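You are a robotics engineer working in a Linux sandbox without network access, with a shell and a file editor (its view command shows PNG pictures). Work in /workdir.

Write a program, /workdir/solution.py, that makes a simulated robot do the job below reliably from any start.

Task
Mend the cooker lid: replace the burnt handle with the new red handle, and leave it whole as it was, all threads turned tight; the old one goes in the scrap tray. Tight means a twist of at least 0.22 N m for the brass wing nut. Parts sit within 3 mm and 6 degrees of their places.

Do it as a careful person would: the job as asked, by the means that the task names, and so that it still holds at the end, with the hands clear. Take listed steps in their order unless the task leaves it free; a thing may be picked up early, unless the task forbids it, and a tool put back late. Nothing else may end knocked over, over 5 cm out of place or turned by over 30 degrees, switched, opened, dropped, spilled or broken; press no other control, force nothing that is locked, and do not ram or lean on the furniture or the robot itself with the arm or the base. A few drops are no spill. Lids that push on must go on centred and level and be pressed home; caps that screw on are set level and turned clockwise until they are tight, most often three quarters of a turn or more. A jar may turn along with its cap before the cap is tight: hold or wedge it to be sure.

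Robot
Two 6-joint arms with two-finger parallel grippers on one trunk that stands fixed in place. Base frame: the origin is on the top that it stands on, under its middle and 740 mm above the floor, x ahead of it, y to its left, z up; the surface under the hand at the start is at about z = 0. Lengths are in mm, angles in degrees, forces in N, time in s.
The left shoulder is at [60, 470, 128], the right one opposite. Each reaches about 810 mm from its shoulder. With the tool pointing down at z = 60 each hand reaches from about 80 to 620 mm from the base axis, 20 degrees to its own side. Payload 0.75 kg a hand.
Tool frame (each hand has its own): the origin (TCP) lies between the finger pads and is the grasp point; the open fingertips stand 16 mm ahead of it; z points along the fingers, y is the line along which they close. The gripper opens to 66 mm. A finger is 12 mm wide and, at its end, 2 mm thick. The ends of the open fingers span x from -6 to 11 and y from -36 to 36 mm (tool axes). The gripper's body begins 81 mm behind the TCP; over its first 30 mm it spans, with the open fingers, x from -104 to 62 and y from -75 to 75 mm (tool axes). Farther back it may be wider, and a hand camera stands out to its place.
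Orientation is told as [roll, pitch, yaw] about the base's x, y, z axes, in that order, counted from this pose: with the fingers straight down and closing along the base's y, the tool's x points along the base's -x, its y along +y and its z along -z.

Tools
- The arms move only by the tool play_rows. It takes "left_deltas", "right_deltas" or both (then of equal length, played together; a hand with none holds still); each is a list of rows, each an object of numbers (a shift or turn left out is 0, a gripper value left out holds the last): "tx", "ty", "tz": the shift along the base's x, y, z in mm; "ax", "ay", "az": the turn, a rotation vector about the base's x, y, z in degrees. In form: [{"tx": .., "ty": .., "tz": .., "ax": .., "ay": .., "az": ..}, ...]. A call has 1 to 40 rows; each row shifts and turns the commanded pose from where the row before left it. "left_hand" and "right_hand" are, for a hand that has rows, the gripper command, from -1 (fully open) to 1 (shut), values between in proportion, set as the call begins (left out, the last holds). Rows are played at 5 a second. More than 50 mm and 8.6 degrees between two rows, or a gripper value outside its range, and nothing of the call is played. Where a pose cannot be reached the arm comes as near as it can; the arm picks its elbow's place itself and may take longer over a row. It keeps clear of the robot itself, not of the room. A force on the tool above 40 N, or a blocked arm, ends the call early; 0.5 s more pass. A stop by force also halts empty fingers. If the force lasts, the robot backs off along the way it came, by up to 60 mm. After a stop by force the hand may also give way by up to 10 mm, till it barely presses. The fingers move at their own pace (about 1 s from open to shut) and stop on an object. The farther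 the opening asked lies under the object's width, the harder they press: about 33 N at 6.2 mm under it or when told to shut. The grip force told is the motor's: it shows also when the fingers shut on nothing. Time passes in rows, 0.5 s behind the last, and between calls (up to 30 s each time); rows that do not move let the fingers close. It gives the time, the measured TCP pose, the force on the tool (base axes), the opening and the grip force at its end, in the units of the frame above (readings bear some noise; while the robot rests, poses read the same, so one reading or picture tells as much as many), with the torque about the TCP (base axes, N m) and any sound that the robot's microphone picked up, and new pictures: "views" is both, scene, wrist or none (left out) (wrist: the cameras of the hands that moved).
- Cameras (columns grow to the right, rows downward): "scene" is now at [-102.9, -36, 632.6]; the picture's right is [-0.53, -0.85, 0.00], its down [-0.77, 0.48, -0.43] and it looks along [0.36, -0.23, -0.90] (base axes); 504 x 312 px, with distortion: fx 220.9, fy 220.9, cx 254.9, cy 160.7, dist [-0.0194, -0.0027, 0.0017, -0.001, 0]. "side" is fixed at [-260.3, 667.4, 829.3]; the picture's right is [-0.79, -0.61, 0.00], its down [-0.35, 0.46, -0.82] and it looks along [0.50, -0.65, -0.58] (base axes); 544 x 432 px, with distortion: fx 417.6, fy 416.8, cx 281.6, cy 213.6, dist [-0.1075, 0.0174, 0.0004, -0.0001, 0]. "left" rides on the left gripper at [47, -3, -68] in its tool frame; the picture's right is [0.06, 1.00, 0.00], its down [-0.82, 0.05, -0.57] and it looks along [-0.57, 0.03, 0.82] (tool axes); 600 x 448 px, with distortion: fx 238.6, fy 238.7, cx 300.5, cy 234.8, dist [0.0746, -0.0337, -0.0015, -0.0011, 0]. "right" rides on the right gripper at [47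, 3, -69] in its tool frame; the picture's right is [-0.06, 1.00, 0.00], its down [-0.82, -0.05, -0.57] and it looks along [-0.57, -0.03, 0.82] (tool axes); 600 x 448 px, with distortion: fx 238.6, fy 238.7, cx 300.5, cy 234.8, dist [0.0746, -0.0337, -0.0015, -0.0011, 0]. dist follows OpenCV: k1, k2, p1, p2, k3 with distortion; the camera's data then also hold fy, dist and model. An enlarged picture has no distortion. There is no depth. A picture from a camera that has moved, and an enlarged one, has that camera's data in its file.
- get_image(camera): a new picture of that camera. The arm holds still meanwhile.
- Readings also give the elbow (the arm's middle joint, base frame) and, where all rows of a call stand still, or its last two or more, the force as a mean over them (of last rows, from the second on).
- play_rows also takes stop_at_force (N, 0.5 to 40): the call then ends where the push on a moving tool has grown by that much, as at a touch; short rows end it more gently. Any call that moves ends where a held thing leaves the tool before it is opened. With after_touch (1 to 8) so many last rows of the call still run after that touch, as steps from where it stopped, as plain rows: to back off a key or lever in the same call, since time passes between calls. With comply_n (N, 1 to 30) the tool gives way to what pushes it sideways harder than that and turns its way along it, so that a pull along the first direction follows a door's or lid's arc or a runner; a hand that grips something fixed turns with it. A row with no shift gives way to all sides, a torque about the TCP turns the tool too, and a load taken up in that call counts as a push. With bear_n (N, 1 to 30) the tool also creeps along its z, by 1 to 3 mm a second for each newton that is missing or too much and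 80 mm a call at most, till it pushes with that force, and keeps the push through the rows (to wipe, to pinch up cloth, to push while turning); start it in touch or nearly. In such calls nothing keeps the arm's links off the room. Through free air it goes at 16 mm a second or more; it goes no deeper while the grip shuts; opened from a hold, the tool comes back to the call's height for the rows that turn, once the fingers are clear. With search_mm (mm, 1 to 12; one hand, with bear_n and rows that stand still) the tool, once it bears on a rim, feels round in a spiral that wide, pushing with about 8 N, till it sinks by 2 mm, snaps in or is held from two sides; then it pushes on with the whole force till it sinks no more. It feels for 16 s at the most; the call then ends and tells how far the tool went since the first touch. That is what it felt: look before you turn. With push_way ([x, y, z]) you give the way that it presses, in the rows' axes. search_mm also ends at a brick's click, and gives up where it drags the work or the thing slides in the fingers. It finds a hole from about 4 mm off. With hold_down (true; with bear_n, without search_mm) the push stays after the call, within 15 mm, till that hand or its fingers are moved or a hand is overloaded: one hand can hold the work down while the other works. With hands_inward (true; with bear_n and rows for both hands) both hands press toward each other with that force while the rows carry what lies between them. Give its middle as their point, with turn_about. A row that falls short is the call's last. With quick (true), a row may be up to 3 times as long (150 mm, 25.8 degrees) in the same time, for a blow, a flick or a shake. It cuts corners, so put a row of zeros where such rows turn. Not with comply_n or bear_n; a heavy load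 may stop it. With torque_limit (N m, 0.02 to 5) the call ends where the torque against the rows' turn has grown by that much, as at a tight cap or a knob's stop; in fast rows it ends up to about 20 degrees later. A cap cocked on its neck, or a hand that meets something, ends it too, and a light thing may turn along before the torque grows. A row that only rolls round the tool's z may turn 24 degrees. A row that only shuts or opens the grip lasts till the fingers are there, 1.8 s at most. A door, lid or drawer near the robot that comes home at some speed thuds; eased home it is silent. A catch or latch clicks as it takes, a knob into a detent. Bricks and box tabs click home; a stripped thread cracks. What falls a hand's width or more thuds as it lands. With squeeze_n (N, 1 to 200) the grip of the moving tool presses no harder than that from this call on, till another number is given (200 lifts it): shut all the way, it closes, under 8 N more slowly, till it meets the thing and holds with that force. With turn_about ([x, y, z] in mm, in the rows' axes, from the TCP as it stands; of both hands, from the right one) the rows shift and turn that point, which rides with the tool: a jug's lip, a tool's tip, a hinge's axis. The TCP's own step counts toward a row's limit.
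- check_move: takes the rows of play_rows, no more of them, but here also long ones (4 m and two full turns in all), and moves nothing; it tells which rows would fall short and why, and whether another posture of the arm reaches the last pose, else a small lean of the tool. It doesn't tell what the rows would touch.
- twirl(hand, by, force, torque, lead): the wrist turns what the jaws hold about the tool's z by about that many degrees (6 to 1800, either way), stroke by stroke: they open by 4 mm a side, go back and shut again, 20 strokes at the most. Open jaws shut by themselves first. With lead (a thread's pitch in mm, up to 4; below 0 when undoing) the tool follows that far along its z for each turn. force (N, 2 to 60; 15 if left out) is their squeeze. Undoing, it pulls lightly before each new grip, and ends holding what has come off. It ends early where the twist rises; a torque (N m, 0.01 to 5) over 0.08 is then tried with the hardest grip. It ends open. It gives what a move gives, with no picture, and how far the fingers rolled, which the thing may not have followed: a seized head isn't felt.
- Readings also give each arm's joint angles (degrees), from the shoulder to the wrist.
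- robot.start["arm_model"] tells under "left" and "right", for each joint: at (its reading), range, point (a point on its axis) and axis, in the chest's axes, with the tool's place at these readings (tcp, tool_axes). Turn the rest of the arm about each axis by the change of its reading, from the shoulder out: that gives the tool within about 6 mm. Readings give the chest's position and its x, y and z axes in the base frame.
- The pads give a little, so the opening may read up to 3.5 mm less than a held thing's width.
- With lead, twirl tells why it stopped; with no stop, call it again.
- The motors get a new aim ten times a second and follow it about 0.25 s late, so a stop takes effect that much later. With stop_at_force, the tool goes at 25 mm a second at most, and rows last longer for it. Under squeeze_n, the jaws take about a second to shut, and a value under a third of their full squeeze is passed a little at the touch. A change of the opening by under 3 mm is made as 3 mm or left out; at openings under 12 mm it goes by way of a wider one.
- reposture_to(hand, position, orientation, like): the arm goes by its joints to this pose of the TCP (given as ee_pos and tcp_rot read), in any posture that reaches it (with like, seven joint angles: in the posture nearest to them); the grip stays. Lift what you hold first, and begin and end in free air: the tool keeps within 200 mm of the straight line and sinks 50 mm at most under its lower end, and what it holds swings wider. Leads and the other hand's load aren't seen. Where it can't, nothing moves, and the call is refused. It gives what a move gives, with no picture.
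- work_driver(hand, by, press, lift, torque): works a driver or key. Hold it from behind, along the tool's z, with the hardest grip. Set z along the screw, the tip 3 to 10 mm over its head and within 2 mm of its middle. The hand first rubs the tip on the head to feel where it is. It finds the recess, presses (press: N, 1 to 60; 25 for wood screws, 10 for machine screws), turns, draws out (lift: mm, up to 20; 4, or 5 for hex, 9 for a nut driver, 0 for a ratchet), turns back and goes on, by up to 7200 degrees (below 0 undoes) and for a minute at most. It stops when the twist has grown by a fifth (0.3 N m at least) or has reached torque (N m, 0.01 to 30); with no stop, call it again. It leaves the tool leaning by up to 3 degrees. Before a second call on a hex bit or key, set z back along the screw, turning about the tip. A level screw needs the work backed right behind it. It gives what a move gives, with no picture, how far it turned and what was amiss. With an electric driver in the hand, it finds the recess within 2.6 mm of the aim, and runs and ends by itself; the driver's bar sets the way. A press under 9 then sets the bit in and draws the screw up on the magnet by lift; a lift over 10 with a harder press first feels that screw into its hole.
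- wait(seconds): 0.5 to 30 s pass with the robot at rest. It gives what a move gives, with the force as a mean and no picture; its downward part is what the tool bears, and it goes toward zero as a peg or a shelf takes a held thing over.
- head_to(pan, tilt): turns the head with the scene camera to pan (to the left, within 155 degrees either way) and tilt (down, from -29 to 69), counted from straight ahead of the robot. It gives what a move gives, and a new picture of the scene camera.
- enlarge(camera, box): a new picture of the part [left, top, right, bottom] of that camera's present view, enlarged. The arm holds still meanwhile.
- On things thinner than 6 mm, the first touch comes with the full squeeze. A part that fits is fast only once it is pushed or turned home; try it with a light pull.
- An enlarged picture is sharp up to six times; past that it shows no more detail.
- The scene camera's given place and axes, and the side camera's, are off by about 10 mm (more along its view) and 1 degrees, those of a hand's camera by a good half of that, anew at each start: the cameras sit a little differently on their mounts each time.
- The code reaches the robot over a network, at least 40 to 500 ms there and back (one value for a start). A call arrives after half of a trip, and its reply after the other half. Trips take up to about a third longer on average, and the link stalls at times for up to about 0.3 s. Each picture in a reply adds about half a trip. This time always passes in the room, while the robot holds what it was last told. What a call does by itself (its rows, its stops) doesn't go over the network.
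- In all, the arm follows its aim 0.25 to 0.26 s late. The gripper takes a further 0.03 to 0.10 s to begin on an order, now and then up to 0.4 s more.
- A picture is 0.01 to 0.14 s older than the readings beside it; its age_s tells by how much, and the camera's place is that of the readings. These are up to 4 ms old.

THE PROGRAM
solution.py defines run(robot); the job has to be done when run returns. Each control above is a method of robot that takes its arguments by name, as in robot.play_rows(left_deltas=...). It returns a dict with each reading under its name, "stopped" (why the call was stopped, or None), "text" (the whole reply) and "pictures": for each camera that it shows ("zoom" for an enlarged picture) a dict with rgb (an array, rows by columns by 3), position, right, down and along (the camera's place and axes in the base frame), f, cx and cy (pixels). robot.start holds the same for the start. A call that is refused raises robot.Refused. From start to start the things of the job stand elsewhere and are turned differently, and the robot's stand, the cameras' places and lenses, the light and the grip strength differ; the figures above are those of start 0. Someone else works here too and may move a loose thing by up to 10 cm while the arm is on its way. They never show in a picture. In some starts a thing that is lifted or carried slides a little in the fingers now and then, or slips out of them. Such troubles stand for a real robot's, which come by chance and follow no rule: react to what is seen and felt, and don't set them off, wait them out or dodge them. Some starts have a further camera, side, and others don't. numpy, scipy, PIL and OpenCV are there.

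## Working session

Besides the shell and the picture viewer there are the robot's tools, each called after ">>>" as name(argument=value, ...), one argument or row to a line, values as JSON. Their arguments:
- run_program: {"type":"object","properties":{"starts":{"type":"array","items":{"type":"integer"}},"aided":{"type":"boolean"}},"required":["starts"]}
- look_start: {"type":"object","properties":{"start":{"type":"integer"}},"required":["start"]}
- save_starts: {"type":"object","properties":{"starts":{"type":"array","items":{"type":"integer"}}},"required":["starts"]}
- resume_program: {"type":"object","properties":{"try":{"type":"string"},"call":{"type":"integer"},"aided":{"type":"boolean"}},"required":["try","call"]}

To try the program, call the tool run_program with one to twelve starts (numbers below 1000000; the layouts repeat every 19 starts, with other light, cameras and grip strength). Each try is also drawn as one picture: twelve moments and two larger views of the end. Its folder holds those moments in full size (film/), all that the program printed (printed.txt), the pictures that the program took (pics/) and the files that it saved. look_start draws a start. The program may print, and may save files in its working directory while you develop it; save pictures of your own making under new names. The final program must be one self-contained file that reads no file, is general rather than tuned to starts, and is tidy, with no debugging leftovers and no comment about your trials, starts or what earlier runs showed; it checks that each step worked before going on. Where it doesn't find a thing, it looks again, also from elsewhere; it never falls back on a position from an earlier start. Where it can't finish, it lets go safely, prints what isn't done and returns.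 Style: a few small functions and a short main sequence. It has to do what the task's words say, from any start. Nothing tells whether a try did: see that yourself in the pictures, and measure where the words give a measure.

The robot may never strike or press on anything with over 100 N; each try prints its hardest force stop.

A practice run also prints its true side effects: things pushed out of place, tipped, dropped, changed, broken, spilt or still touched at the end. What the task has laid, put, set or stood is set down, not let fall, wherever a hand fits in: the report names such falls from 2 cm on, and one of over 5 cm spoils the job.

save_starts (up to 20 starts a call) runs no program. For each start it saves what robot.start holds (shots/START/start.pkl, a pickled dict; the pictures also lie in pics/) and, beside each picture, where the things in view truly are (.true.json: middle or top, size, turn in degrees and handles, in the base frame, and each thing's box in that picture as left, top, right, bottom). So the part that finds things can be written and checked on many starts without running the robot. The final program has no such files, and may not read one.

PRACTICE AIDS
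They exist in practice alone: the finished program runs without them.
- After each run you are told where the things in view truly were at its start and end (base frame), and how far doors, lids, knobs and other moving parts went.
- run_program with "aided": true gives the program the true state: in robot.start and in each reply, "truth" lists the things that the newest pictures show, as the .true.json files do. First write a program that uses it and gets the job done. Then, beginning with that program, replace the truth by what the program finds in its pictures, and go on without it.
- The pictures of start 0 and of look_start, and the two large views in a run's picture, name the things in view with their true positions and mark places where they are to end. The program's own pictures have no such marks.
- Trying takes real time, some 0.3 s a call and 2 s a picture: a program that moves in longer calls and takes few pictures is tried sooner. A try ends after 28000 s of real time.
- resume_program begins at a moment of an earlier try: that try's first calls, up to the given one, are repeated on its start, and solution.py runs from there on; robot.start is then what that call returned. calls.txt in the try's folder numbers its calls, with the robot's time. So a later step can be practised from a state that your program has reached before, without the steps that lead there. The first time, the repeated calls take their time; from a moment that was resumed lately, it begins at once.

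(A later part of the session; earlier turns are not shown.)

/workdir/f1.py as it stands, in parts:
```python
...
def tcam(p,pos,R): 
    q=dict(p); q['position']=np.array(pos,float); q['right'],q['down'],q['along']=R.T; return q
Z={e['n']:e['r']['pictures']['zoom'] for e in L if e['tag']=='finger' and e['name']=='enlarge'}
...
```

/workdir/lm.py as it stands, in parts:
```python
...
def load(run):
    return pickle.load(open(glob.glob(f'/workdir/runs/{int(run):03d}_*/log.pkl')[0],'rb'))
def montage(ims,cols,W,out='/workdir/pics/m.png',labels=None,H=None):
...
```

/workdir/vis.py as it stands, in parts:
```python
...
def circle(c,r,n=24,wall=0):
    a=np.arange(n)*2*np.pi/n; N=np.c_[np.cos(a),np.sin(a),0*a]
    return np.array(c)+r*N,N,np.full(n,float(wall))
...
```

View /workdir/pics/m.png

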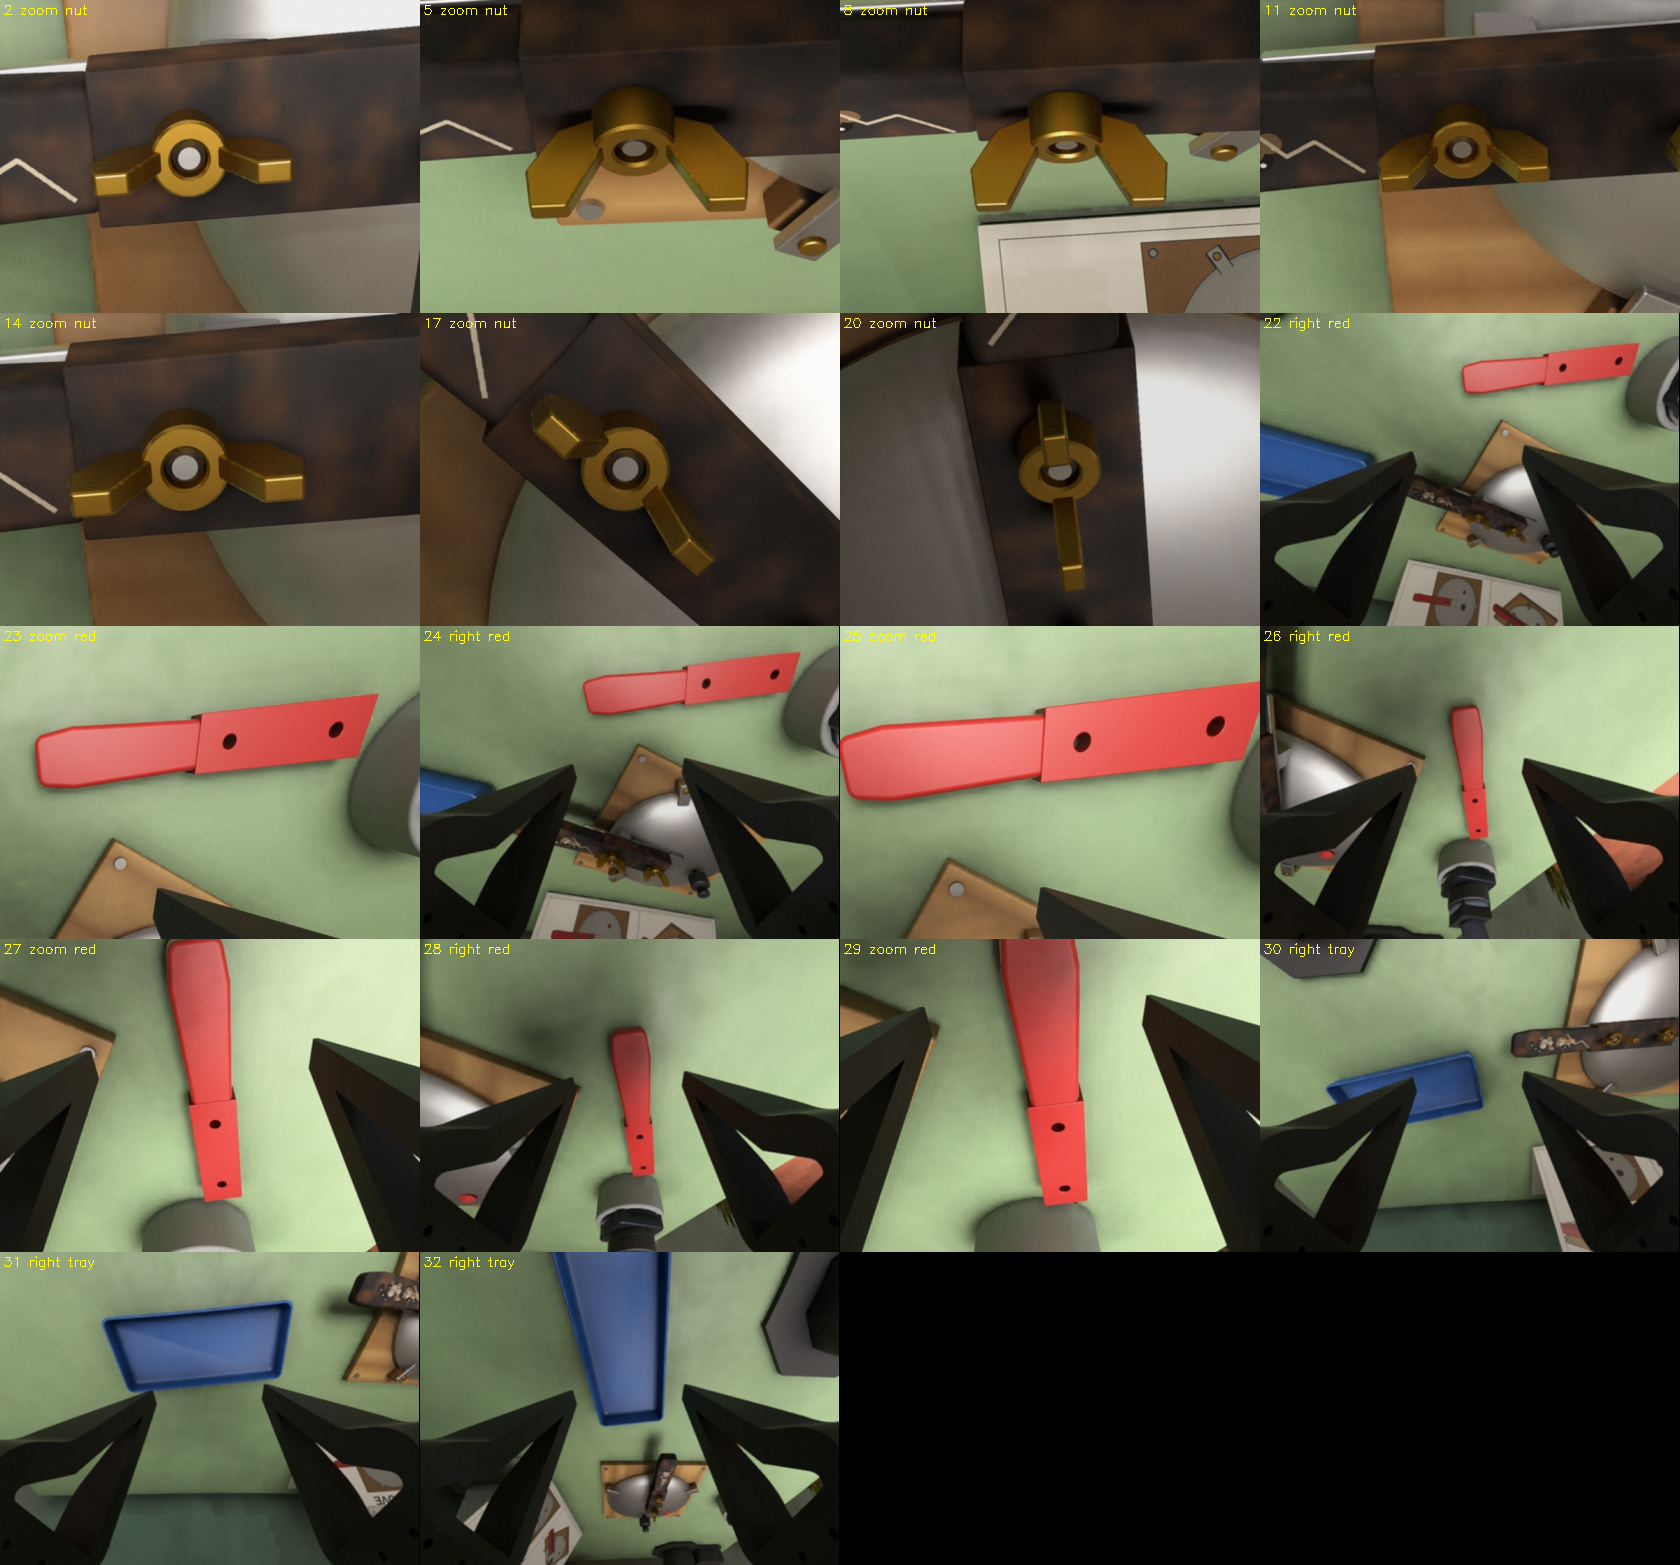

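```bash
cd /workdir; mkdir -p src; cat > src/a_geom.py <<'E'
import cv2
import numpy as np
from scipy.ndimage import gaussian_filter1d, map_coordinates
from scipy.spatial import ConvexHull
from scipy.spatial.transform import Rotation

# ---------------------------------------------------------------- poses (4 x 4, mm and degrees)


def frame(shift=(0, 0, 0), turn=(0, 0, 0)):
    """The pose with this origin and this rotation vector."""
    pose = np.eye(4)
    pose[:3, :3] = cv2.Rodrigues(np.radians(np.asarray(turn, float)))[0]
    pose[:3, 3] = shift
    return pose


def place(x=0.0, y=0.0, z=0.0, yaw=0.0):
    return frame((x, y, z), (0, 0, yaw))


def inverse(pose):
    return np.linalg.inv(pose)


def apply(pose, points):
    return np.asarray(points, float) @ pose[:3, :3].T + pose[:3, 3]


def gap(pose, goal):
    """The shift and the rotation vector that take a pose to a goal, in the outer axes."""
    turn = Rotation.from_matrix(goal[:3, :3] @ pose[:3, :3].T).as_rotvec(degrees=True)
    return np.r_[goal[:3, 3] - pose[:3, 3], turn]


def nudged(pose, step):
    """The pose after a step such as gap returns."""
    moved = frame(pose[:3, 3] + step[:3], step[3:])
    moved[:3, :3] = moved[:3, :3] @ pose[:3, :3]
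    return moved


def raised(pose, height):
    return place(z=height) @ pose


def yaw_of(pose):
    return np.degrees(np.arctan2(pose[1, 0], pose[0, 0]))


def tilt_of(pose):
    return np.degrees(np.arccos(min(1.0, abs(pose[2, 2]))))


def wrap(angle, period=360.0):
    return (angle + period / 2) % period - period / 2


def size(vector):
    return float(np.linalg.norm(vector))


E
cat > src/b_vision.py <<'E'
# ---------------------------------------------------------------- fitting shapes to pictures


class Solid:
    """A convex body."""

    def __init__(self, corners):
        hull = ConvexHull(np.asarray(corners, float))
        self.corners, self.planes = hull.points, hull.equations
        pairs = [(a, b) for a, row in enumerate(hull.neighbors) for b in row if a < b]
        self.faces = np.array(pairs)
        self.edges = hull.points[[np.intersect1d(*hull.simplices[[a, b]]) for a, b in pairs]]

    def rim(self, eye, spacing):
        """Points on the outline seen from the eye, with the outward direction at each."""
        facing = self.planes[:, :3] @ eye + self.planes[:, 3] > 0
        ends = self.edges[facing[self.faces[:, 0]] != facing[self.faces[:, 1]]]
        along = ends[:, 1] - ends[:, 0]
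        counts = np.round(np.linalg.norm(along, axis=1) / spacing + 0.3).astype(int)
        which = np.repeat(np.arange(len(ends)), counts)
        share = (np.arange(len(which)) - np.r_[0, np.cumsum(counts)][which] + 0.5) / counts[which]
        points = ends[which, 0] + along[which] * share[:, None]
        out = np.cross(along[which], points - eye)
        out *= np.sign(np.sum(out * (points - self.corners.mean(0)), 1))[:, None]
        return points, out / np.linalg.norm(out, axis=1)[:, None]

    def covers(self, eye, points, depth=np.inf, margin=0.0):
        """Which sight lines to the points meet the body, within depth times their length."""
        rate = (points - eye) @ self.planes[:, :3].T
        at = (margin - self.planes[:, :3] @ eye - self.planes[:, 3]) / np.where(rate == 0, 1e-9, rate)
        enter = np.where(rate < 0, at, 0).max(1)
        return (enter < np.where(rate >= 0, at, np.inf).min(1)) & (enter < depth)


class Feature:
    """Bodies whose common outline shows as a step of at least `contrast` in a mix of log colours."""

    def __init__(self, solids, mix, contrast, spacing):
        self.solids, self.mix, self.contrast, self.spacing = solids, np.array(mix), contrast, spacing

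    def rim(self, eye):
        found = []
        for solid in self.solids:
            points, out = solid.rim(eye, self.spacing)
            free = np.ones(len(points), bool)
            for other in self.solids:
                if other is not solid:
                    free &= ~other.covers(eye, points, margin=0.3 * self.spacing)
            found.append(np.c_[points, out][free])
        return np.hsplit(np.vstack(found), 2)


class Picture:
    """A camera's picture with its lens; points are given in the camera's own axes."""

    def __init__(self, data):
        self.logs = np.log(data["rgb"].astype(np.float32) + 10)
        self.focal = np.array([data["f"], data.get("fy", data["f"])])
        self.centre = np.array([data["cx"], data["cy"]])
        self.dist = data.get("dist", np.zeros(5))
        self.size = np.array(self.logs.shape[1::-1])
        self.pose = frame(data["position"])
        axes = np.column_stack([data["right"], data["down"], data["along"]])
        self.pose[:3, :3] = Rotation.from_matrix(axes).as_matrix()

    def pixels(self, points):
        """Where the points show; those far outside the field land outside the picture."""
        k1, k2, p1, p2, k3 = self.dist
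        x, y = (points[:, :2] / np.maximum(points[:, 2:], 1.0)).T
        r2 = np.minimum(x * x + y * y, 2.6)
        gain = 1 + r2 * (k1 + r2 * (k2 + r2 * k3))
        bent = np.c_[x * gain + 2 * p1 * x * y + p2 * (r2 + 2 * x * x),
                     y * gain + 2 * p2 * x * y + p1 * (r2 + 2 * y * y)]
        return bent * self.focal + self.centre

    def shows(self, pixels, border=3):
        return np.all((pixels > border) & (pixels < self.size - 1 - border), axis=-1)

    def edges(self, pixels, normals, feature, reach):
        """The offset to the feature's best edge along each normal, and whether there is one."""
        steps = np.arange(-reach - 3, reach + 3.1, 0.5)
        across = normals[:, None, ::-1] * [1, -1] * np.array([-1.0, 0, 1])[:, None]
        probes = (pixels[:, None] + across)[:, None] + normals[:, None, None] * steps[:, None, None]
        profile = map_coordinates(self.logs @ feature.mix, probes.T[::-1], order=1, mode="nearest").T.mean(2)
        slope = -8 * gaussian_filter1d(profile, 2.2, axis=1, order=1)[:, 5:-5]
        steps = steps[5:-5]
        best = (np.minimum(slope, 9 * feature.contrast) * (1 - 0.4 * (steps / reach) ** 2))[:, 1:-1].argmax(1) + 1
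        rows = np.arange(len(best))
        for _ in range(4):
            best = np.clip(best + np.stack([slope[rows, best + k] for k in (-1, 0, 1)]).argmax(0) - 1, 1, len(steps) - 2)
        before, peak, after = (slope[rows, best + k] for k in (-1, 0, 1))
        good = (peak > feature.contrast) & (peak >= before) & (peak >= after)
        return steps[best] + good * 0.25 * (before - after) / np.minimum(before - 2 * peak + after, -1e-9), good


def match(picture, feature, pose, hiding, reach):
    """Outline points of a feature at this pose, their edge pixels and normals, and which were found.

    The pose and those of the hiding bodies are in the camera's axes; reach is in mm.
    """
    points, out = feature.rim(inverse(pose)[:3, 3])
    seen = apply(pose, points)
    pixels = picture.pixels(seen)
    free = picture.shows(pixels) & (seen[:, 2] > 20)
    for solid, at in hiding:
        back = inverse(at)
        free &= ~solid.covers(back[:3, 3], apply(back, seen), depth=0.995, margin=0.7)
    points, out, seen, pixels = points[free], out[free], seen[free], pixels[free]
    if not len(points):
        return points, pixels, pixels, np.zeros(0, bool)
    along = picture.pixels(seen + 1e-4 * np.cross(out @ pose[:3, :3].T, seen)) - pixels
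    normals = along[:, ::-1] * [1, -1] / np.linalg.norm(along, axis=1)[:, None]
    normals *= np.sign(np.sum((picture.pixels(apply(pose, points + 0.1 * out)) - pixels) * normals, 1))[:, None]
    reach = np.clip(reach * picture.focal[0] / np.median(seen[:, 2]), 2.5, 45)
    offset, good = picture.edges(pixels, normals, feature, reach)
    return points, pixels + normals * offset[:, None], normals, good


E
cat > geo.py <<'E'
exec(open('/workdir/src/a_geom.py').read()); exec(open('/workdir/src/b_vision.py').read())
from lm import load, montage
np.set_printoptions(precision=2,suppress=True,linewidth=160)
def cyl(x,y,z0,z1,r,n=24):
    a=np.arange(n)*2*np.pi/n
    return Solid([(x+r*np.cos(t),y+r*np.sin(t),z) for t in a for z in (z0,z1)])
def prism(poly,z0,z1): return Solid([(x,y,z) for x,y in poly for z in(z0,z1)])
def box(x0,x1,y,z0,z1): return prism([(x0,-y),(x1,-y),(x1,y),(x0,y)],z0,z1)
def draw(data,items,hiding=(),gamma=.7):
    p=Picture(data); im=np.ascontiguousarray((255*(data['rgb']/255.)**gamma).astype(np.uint8)); S=2
    im=cv2.resize(im,None,fx=S,fy=S,interpolation=cv2.INTER_CUBIC)
    for f,T in items:
        P,uv,n,g=match(p,f,T,hiding,.5)
        for a,ok in zip(p.pixels(apply(T,P)),g): cv2.circle(im,tuple(np.round((a*S+.5)*16).astype(int).tolist()),24,(0,255,255) if ok else (255,0,255),-1,cv2.LINE_AA,4)
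    return im
def adjust(z,sig,items,reaches,verbose=True):
    """items(z) -> list of (picture, feature, pose, hiding); corner order of solids is kept between calls"""
    z0=z.copy(); z=z.copy()
    for reach in reaches:
        base=items(z); obs=[]
        for p,f,T,hid in base:
            P,uv,n,g=match(p,f,T,hid,reach); P,uv,n=P[g],uv[g],n[g]
            C=np.vstack([s.corners for s in f.solids]); W=np.zeros((len(P),len(C))); o=0
            best=np.full(len(P),1e9)
            for s in f.solids:
                idx=np.array([[np.abs(s.corners-c).sum(1).argmin() for c in e] for e in s.edges])+o; o+=len(s.corners)
                A=C[idx[:,0]];B=C[idx[:,1]]; t=np.clip(((P[:,None]-A)*(B-A)).sum(2)/((B-A)**2).sum(1),0,1)
                D=np.linalg.norm(A+t[...,None]*(B-A)-P[:,None],axis=2)
                for i in range(len(P)):
                    k=D[i].argmin()
                    if D[i,k]<best[i]: best[i]=D[i,k]; W[i]=0; W[i,idx[k,0]]=1-t[i,k]; W[i,idx[k,1]]=t[i,k]
            obs.append((W,uv,n))
        def res(z):
            return np.concatenate([((p.pixels(apply(T,W@np.vstack([s.corners for s in f.solids])))-uv)*n).sum(1) for (p,f,T,h),(W,uv,n) in zip(items(z),obs)])
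        r=res(z); J=np.array([(res(z+1e-3*np.eye(len(z))[i])-r)/1e-3 for i in range(len(z))]).T
        dz=np.zeros(len(z))
        for it in range(15):
            e=r+J@dz; sc=max(.4,1.5*np.median(abs(e))); w=1/(1+(e/sc)**2)/sc**2
            H=J.T@(J*w[:,None])+np.diag(1/sig**2); dz=-np.linalg.solve(H,J.T@(w*r)+(z-z0)/sig**2)
        z+=dz
        if verbose: print(reach,len(r),np.median(abs(r+J@dz)))
    return z,np.sqrt(np.diag(np.linalg.inv(H)))
E
cat > g_f.py <<'E'
from geo import *
L=load(3)
Z=[(L[i]['r']['right_gripper_width'],Picture(L[i]['r']['pictures']['right']),Picture(L[i+1]['r']['pictures']['zoom']),L[i],L[i+1]) for i in (2,4,6,8)]
E0=frame((51.8,3.7,-75.7)); E0[:3,:3]=frame(turn=[-.15,-.11,-.02])[:3,:3]@Rotation.from_matrix([[-0.0609, -0.8167, -0.5738], [0.9981, -0.05, -0.0348], [-0.0003, -0.5748, 0.8183]]).as_matrix()
def finger(g,s):
    xa,xb,t,xf,xk,yo,yi,ya=g
    return Solid([(x,s*y,z) for x,y,z in[(xa,ya,16),(xb,ya,16),(xa,t,16),(xb,t,16),(xf,yi,-14),(xk,yi,-14),(xf,yo,-14),(xk,yo,-14)]])
class Tip(Feature):
    def rim(s,eye):
        P,o=super().rim(eye); k=P[:,2]>-13.9; return P[k],o[k]
def items(z,which=Z):
    E=nudged(E0,z[:6]); F={s:Tip([finger(z[6:14] if s>0 else z[14:22],s)],(-.2,-.6,-.2),.25,1.0) for s in(-1,1)}
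    return [(p,F[s],inverse(E)@place(y=s*w/2),()) for w,a,b,_,_ in which for p in(b,) for s in(-1,1)]
g=[8.1,-1.6,1.6,14,-6,14,0,0]
z,sd=adjust(np.r_[np.zeros(6),g,g],np.r_[.01,1,1,.3,.01,.3,[2,2,2,5,5,5,.3,.3]*2],items,(4,3,2,1,.5,.5))
print(z[:6],z[6:14],z[14:],sd,sep='\n')
it=items(z)
montage([draw(Z[i][4]['r']['pictures']['zoom'],[(f,T) for p,f,T,h in it[2*i:2*i+2]]) for i in (0,3)],2,750)
E
python3 g_f.py
```

```text
4 530 0.08497952737101278
3 534 0.09749864707611691
2 528 0.09678120392120432
1 526 0.08999504284568507
0.5 525 0.09171874976916342
0.5 525 0.0910260258183354
[ 0.   -0.12  0.18  0.08 -0.   -0.3 ]
[  8.49  -1.59   1.49  14.35 -12.34  15.04   2.92  -0.05]
[  8.27  -1.65   1.56  14.2  -12.44  15.11   2.96  -0.1 ]
[0.01 0.19 0.05 0.08 0.01 0.05 0.04 0.06 0.16 0.14 0.11 0.31 0.15 0.15 0.05 0.06 0.17 0.18 0.13 0.4  0.15 0.15]
```

View /workdir/pics/m.png

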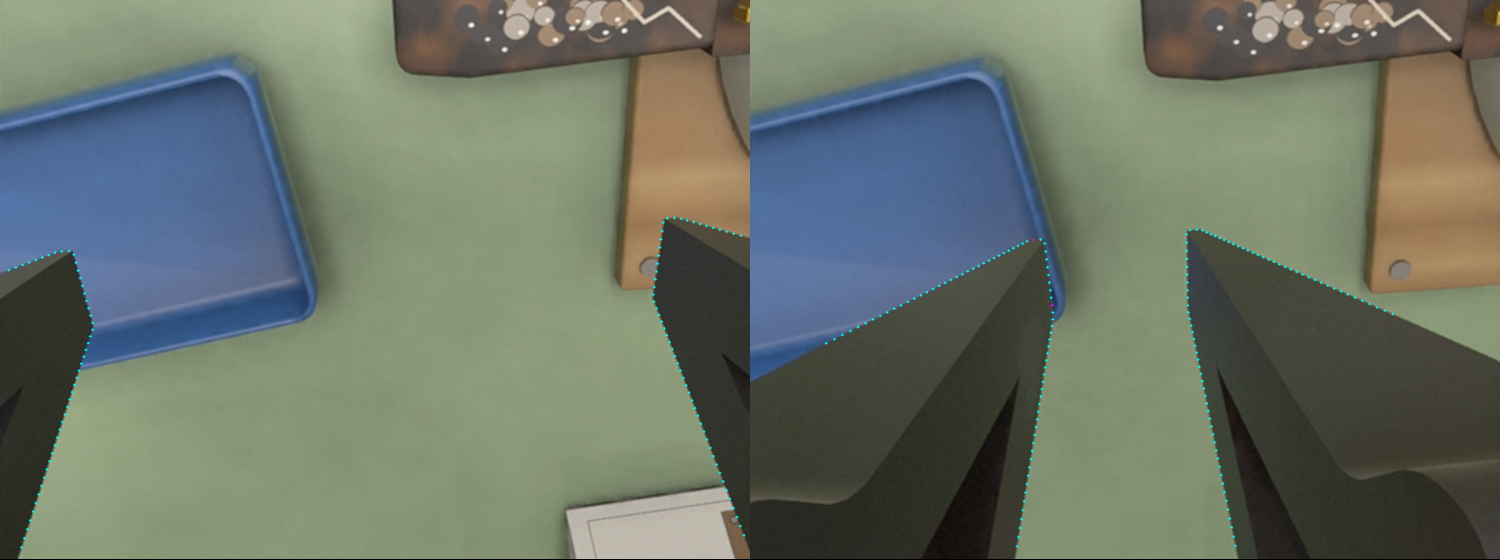

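```bash
cd /workdir; cat >> geo.py <<'E'
def finger_solid(s):
    return Solid([(x,s*y,z) for x,y,z in [(8.4,0,16),(-1.6,0,16),(8.4,1.5,16),(-1.6,1.5,16)]+[(x,y,-44) for x in(20.2,-23.2) for y in(5.9,28.6)]+[(x,y,-65) for x in(20,-31) for y in(8,60)]])
FS={s:finger_solid(s) for s in(-1,1)}
def hide(E,w): return [(FS[s],inverse(E)@place(y=s*w/2)) for s in(-1,1)]
EYE0=frame((51.8,3.6,-75.5)); EYE0[:3,:3]=frame(turn=[-.07,-.11,-.32])[:3,:3]@Rotation.from_matrix([[-0.0609, -0.8167, -0.5738], [0.9981, -0.05, -0.0348], [-0.0003, -0.5748, 0.8183]]).as_matrix()
E
cat > g_l.py <<'E'
from geo import *
import pickle
V=[]
L=load(3)
for i,e in enumerate(L):
    if e['tag']=='lid' and e['name']=='play_rows' and e['n'] in(13,21,25,29,37,49,53,61,65): V.append([e['r']['pictures']['right']]+[L[i+k]['r']['pictures']['zoom'] for k in(1,2,3)])
n3=len(V); L=load(7)
for i,e in enumerate(L):
    if e['tag']=='lid' and e['name']=='play_rows': V.append([e['r']['pictures']['right']]+[L[i+k]['r']['pictures']['zoom'] for k in(1,2)])
PV=[[Picture(p) for p in v] for v in V]
LID=place(250,-75,0,-90); H=hide(EYE0,66)
names='cx a b h0 h rx ry r0 r1 rr sa sb s1 sr tz tr hz hr wt x1 z1 x2 z2 x3 x4 zt'.split()
g0=np.array([-45,129.3,117.3,0,12,-80,-50,38,39.5,7.5,119,107.2,14,3.8,72.5,2.1,74,7,1.75, 12,69,18,79,17,11.5,86.])
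sg=np.array([2,2,2,2,2,2,2,2,2,1,2,2,2,1,2,1,2,1,1, 2,2,.3,2,2,2,.01])
import functools
@functools.lru_cache(64)
def model(g):
    cx,a,b,h0,h,rx,ry,r0,r1,rr,sa,sb,s1,sr,tz,tr,hz,hr,wt,x1,z1,x2,z2,x3,x4,zt=g
    board=Feature([box(cx-a,cx+a,b,h0,h)],(1,-1,0),.15,20)
    but=Feature([cyl(rx,ry,r0,r1,rr,16)],(1,-1,0),.3,3)
    scr=[Feature([cyl(cx+i*sa,j*sb,h,s1,sr,12)],(-1,0,1),.2,2) for i in(-1,1) for j in(-1,1)]
    wings=[Solid([(s*x,y,z) for x,z in[(5.5,68),(x1,z1),(x2,z2),(x3,zt),(x4,zt),(5.5,74.5)] for y in(-wt,wt)]) for s in(-1,1)]
    nut=Feature([cyl(0,0,66,hz,hr)]+wings,(0,1,-1),.25,1.5)
    stud=Feature([cyl(0,0,tz-.01,tz,tr,12)],(0,0,1),.4,1)
    return board,but,scr,nut,stud
def items(z,vs,fine=True):
    board,but,scr,nut,stud=model(tuple(z[:len(g0)])); out=[]
    for k,vi in enumerate(vs):
        T=inverse(nudged(PV[vi][0].pose,z[len(g0)+6*k:][:6]))@LID
        for j,p in enumerate(PV[vi] if fine else PV[vi][:1]):
            if fine and j==0 and vi>=n3: continue
            if not(vi>=n3 and j==1): out+=[(p,board,T,H),(p,but,T,H)]+([(p,s,T,H) for s in scr] if fine else [])
            if fine and j>0:
                for x in(0,60): out+=[(p,nut,T@place(x),H)]+([(p,stud,T@place(x),H+[(s,T@place(x)) for s in nut.solids[1:]])] if vi not in (n3+1,n3+2) else [])
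    return out
X=[]
for vi in range(len(V)):
    z,_=adjust(np.r_[g0,3,-7,11.5,.7,3.5,-.9],np.r_[sg*1e-4,5,5,5,1,1,1],lambda z:items(z,[vi],False),(10,5,3,2),False); X.append(z[-6:])
z,sd=adjust(np.r_[g0,np.ravel(X)],np.r_[sg,np.tile([5,5,5,1,1,1],len(V))],lambda z:items(z,range(len(V))),(2,1.5,1,.7))
print({n:(round(float(a),2),round(float(b),2)) for n,a,b in zip(names,z,sd)}); print(z[len(g0):].reshape(-1,6))
pickle.dump(z,open('g_l.pkl','wb'))
ims=[]
for k in (0,1,2,5):
    it=items(np.r_[z[:len(g0)],z[len(g0)+6*(n3+k):][:6]],[n3+k]); ims.append(draw(V[n3+k][1],[(f,T) for p,f,T,h in it if p is PV[n3+k][1]]))
montage(ims,2,700)
E
time python3 g_l.py
```

```text
2 7085 0.4725269084403241
1.5 7117 0.46337619823480813
1 7603 0.4402470465287506
0.7 7086 0.45803297872502474
{'cx': (-44.91, 0.1), 'a': (129.21, 0.11), 'b': (117.26, 0.09), 'h0': (-1.15, 0.36), 'h': (13.3, 0.15), 'rx': (-80.14, 0.1), 'ry': (-50.3, 0.05), 'r0': (38.46, 0.16), 'r1': (40.3, 0.15), 'rr': (7.72, 0.04), 'sa': (119.04, 0.09), 'sb': (107.22, 0.07), 's1': (14.85, 0.15), 'sr': (4.0, 0.02), 'tz': (72.87, 0.06), 'tr': (2.32, 0.01), 'hz': (74.05, 0.04), 'hr': (7.11, 0.01), 'wt': (1.8, 0.01), 'x1': (12.61, 0.05), 'z1': (70.09, 0.07), 'x2': (17.78, 0.02), 'z2': (78.2, 0.06), 'x3': (16.67, 0.02), 'x4': (12.46, 0.05), 'zt': (85.99, 0.01)}
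[[  0.18  -5.99  14.37   0.4    3.15  -0.17]
 [  4.82  -7.92  15.69   0.98   3.3    0.4 ]
 [  0.54  -3.75  14.78   0.76   3.41  -1.3 ]
 [  0.21  -8.09  13.36   0.88   3.48  -1.29]
 [  2.3  -10.82  10.98   0.86   3.62  -1.35]
 [ 11.4   -8.46   8.39   0.19   3.87  -0.7 ]
 [  2.74 -11.87  10.82   0.93   3.62  -1.04]
 [  2.39  -1.1   13.51   0.41   3.18  -0.95]
 [  6.95  -0.56  11.01   0.22   3.38  -0.84]
 [ -0.34  -3.86  14.48   0.94   3.35  -1.29]
 [ -2.15  -2.91  11.25  -0.02   2.74  -2.36]
 [ -1.48  -2.99   9.8   -0.39   2.54  -2.95]
 [ -0.77  -3.76  14.25   0.63   3.12  -1.49]
 [ -0.08  -3.09  14.24   0.92   3.3   -1.55]
 [ -0.6   -7.38  13.39   0.76   3.35  -1.54]
 [  1.9   -9.43  12.07   0.54   3.54  -1.71]]
real	0m27.731s
user	0m28.186s
sys	0m0.315s
```

View /workdir/pics/m.png

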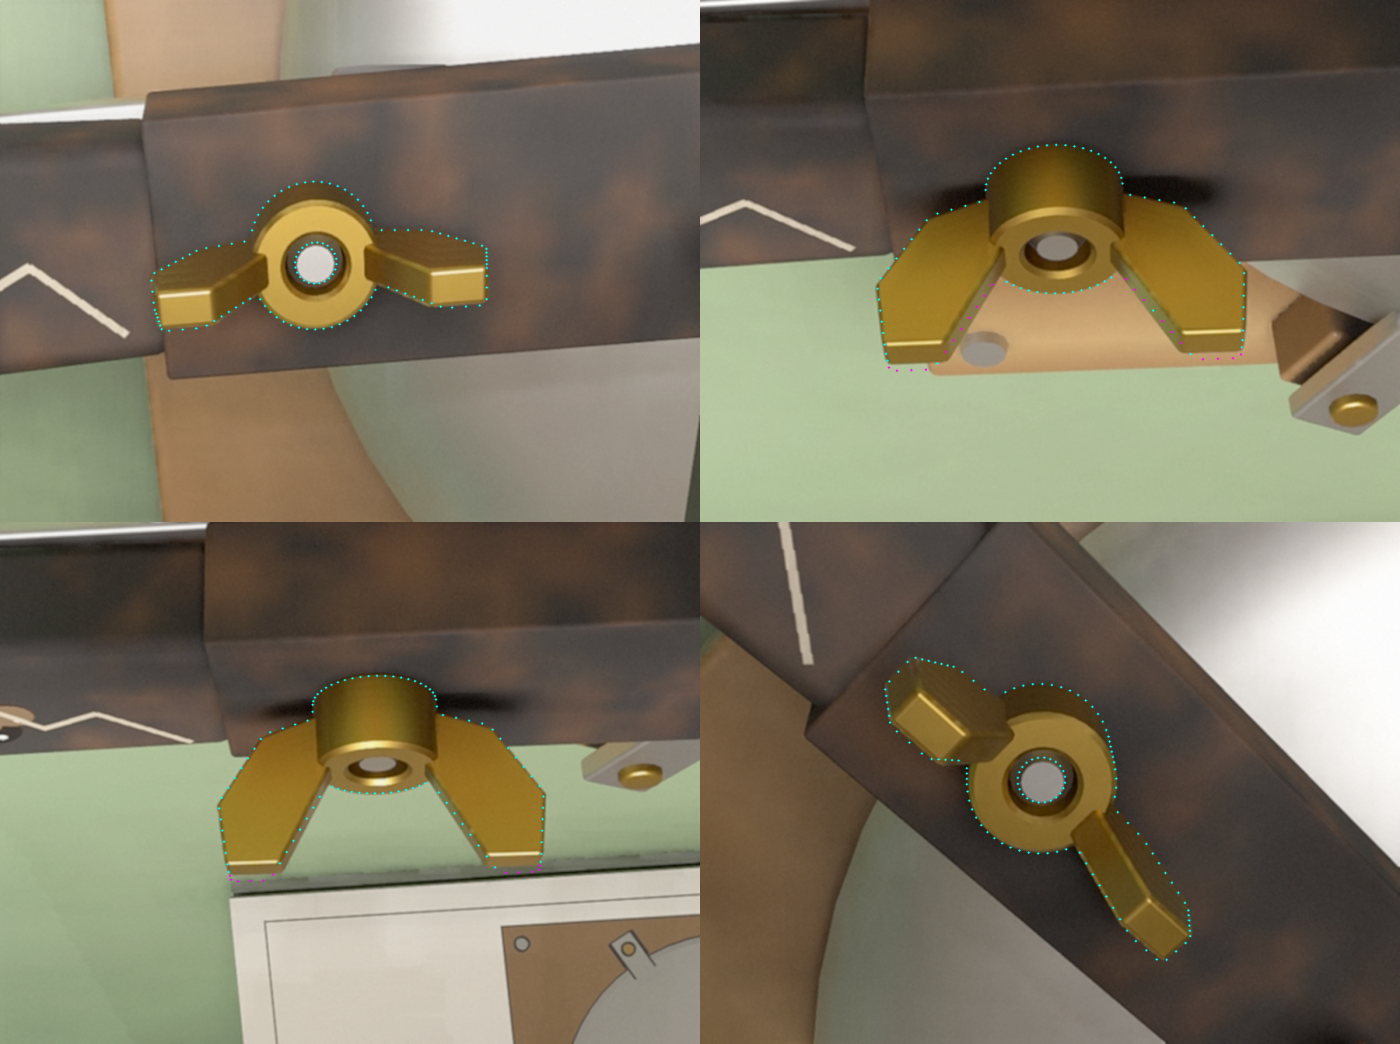

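```bash
cd /workdir; python3 - <<'E'
s=open('src/b_vision.py').read()
a=s.index('    def edges(self'); b=s.index('def match(')
s=s[:a]+'''    def edges(self, pixels, normals, feature, reach):
        """The offset to the feature's best edge along each normal, and whether there is one."""
        steps = np.arange(-reach - 5, reach + 5.1, 0.5)
        across = normals[:, None, ::-1] * [1, -1] * np.array([-1.0, 0, 1])[:, None]
        probes = ((pixels[:, None] + across)[:, None] + normals[:, None, None] * steps[:, None, None]).T[::-1]
        colours = np.stack([map_coordinates(plane, probes, order=1, mode="nearest").mean(0).T
                            for plane in self.rgb.transpose(2, 0, 1)], axis=2)
        drop = -8 * gaussian_filter1d(np.log(colours + 10) @ feature.mix, 2.2, axis=1, order=1)
        peaks = (drop > feature.contrast) & (drop >= np.roll(drop, 1, 1)) & (drop >= np.roll(drop, -1, 1))
        merit = peaks * (abs(steps) <= reach) * np.minimum(drop, 3 * feature.contrast) * (1 - 0.5 * abs(steps) / reach)
        best = np.clip(merit.argmax(1), 7, len(steps) - 8)
        near = colours[np.arange(len(best))[:, None], best[:, None] + np.arange(-6, 7)]
        change = np.maximum(np.einsum("nsc,nc->ns", np.diff(near, axis=1), near[:, -2] - near[:, 1]), 1e-6) ** 2
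        return steps[best] + change @ np.arange(-2.75, 3, 0.5) / change.sum(1), merit.max(1) > 0


'''+s[b:]
s=s.replace('self.logs = np.log(data["rgb"].astype(np.float32) + 10)','self.rgb = data["rgb"].astype(np.float32)').replace('self.logs.shape','self.rgb.shape')
open('src/b_vision.py','w').write(s)
E
sed -i 's/2,2,.3,2,2,2,.01\])/2,2,.3,2,2,2,2])/' g_l.py; python3 g_l.py | head -6;  python3 g_f.py | tail -5
cat > g_h.py <<'E'
from geo import *
L=load(7); H=hide(EYE0,66)
V=[[e['r']['pictures']['right'],L[i+1]['r']['pictures']['zoom']] for i,e in enumerate(L) if e['tag']=='red' and e['name']=='play_rows']
PV=[[Picture(p) for p in v] for v in V]
RED=place(64,-147,0,-57)@place(-77)
names='x0 x1 w zb w1 x2 w2 x3 w3 z0 z1 hr'.split()
g0=np.array([-18,78,16,0,13,155,15.5,172,11.5,1,15,3.75])
def model(g):
    x0,x1,w,zb,w1,x2,w2,x3,w3,z0,z1,hr=g
    body=Feature([box(x0,x1,w,zb,16),prism([(x,s*y) for x,y in[(x1-1,w1),(x2,w2),(x3,w3)] for s in(-1,1)],z0,z1)],(1,-1,0),.3,3)
    return [body]+[Feature([cyl(x,0,15.99,16,hr,12)],(-1,0,0),.3,1.5) for x in(0,60)]
def items(z):
    M=model(z[:len(g0)])
    return [(p,f,inverse(nudged(v[0].pose,z[len(g0)+6*k:][:6]))@RED,H) for k,v in enumerate(PV) for p in v for f in M]
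z,sd=adjust(np.r_[g0,np.tile([3,-5,11,1.3,3.2,-1],4)],np.r_[np.full(len(g0),2.),np.tile([5,5,5,1,1,1],4)],items,(8,5,3,2,1,1))
print({n:(round(float(a),2),round(float(b),2)) for n,a,b in zip(names,z,sd)}); print(z[len(g0):].reshape(-1,6))
it=items(z); ims=[draw(V[k][1],[(f,T) for p,f,T,h in it if p is PV[k][1]]) for k in(1,3)]
V=[e['r']['pictures']['right'] for e in L if e['tag']=='tray']; PV=[Picture(p) for p in V]
def items(z):
    a,b,a0,b0=z[:4]; f=Feature([Solid([(i*x,j*y,h) for x,y,h in[(a,b-5,30),(a-5,b,30),(a0,b0-5,0),(a0-5,b0,0)] for i in(-1,1) for j in(-1,1)])],(0,-1,1),.2,8)
    return [(p,f,inverse(nudged(p.pose,z[4+6*k:][:6]))@place(331,-407,0,-81),H) for k,p in enumerate(PV)]
z,sd=adjust(np.r_[120,50,120,50,np.tile([3,-5,11,-1,3.2,-1],3)],np.r_[.1,2,2,2,np.tile([10,10,5,2,2,2],3)],items,(20,12,8,5,3,2),False); print(z[:4],sd[:4],z[4:])
montage(ims,2,700)
E
python3 g_h.py
```

```text
2 7034 0.3172598902692114
1.5 6321 0.29109028652267643
1 6262 0.28881398390701607
0.7 6199 0.28894831987334973
{'cx': (-44.86, 0.07), 'a': (129.16, 0.07), 'b': (117.06, 0.06), 'h0': (-0.77, 0.25), 'h': (14.22, 0.1), 'rx': (-79.97, 0.07), 'ry': (-50.11, 0.03), 'r0': (39.77, 0.11), 'r1': (41.15, 0.1), 'rr': (7.89, 0.02), 'sa': (118.91, 0.06), 'sb': (107.05, 0.05), 's1': (16.5, 0.1), 'sr': (3.79, 0.02), 'tz': (73.99, 0.03), 'tr': (2.17, 0.01), 'hz': (74.65, 0.03), 'hr': (6.83, 0.01), 'wt': (1.78, 0.01), 'x1': (12.76, 0.04), 'z1': (70.85, 0.05), 'x2': (17.71, 0.02), 'z2': (78.4, 0.05), 'x3': (16.85, 0.01), 'x4': (11.03, 0.02), 'zt': (85.55, 0.03)}
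[[  1.43  -7.44  15.62   0.62   3.35  -0.17]
0.5 525 0.08573978698013526
[ 0.   -0.1   0.15  0.09 -0.   -0.29]
[  8.5   -1.61   1.49  14.34 -12.36  15.07   2.91  -0.07]
[  8.3   -1.67   1.47  14.19 -12.47  15.11   2.94  -0.11]
[0.01 0.19 0.05 0.08 0.01 0.05 0.04 0.06 0.16 0.14 0.11 0.31 0.15 0.15 0.05 0.06 0.17 0.17 0.13 0.4  0.15 0.15]
8 1060 0.22979774223750216
5 1412 0.21329704752532036
3 1575 0.20478579372677844
2 1571 0.19667999362640917
1 1544 0.1907547999041722
1 1545 0.1902408465515754
{'x0': (-17.8, 0.06), 'x1': (77.02, 0.17), 'w': (14.9, 0.03), 'zb': (-0.0, 2.0), 'w1': (12.22, 0.05), 'x2': (150.0, 0.32), 'w2': (15.71, 0.06), 'x3': (171.44, 0.31), 'w3': (12.67, 0.07), 'z0': (0.01, 0.68), 'z1': (13.54, 0.34), 'hr': (3.84, 0.01)}
[[-0.26 -5.02 14.71  0.2   3.95 -1.84]
 [ 0.11 -3.98 15.18 -0.26  3.88 -2.2 ]
 [ 3.66 -9.95 11.68 -0.3   3.54 -2.2 ]
 [ 2.6  -9.58 11.47 -0.29  3.13 -2.57]]
[119.99  50.23 121.35  48.32] [0.1  0.1  0.46 0.34] [ -8.05   0.42  16.33   1.79   2.17  -1.11  -1.02   0.48  14.38   2.65   2.45  -1.02   4.31 -11.51   9.96   3.36   3.2   -1.  ]
```

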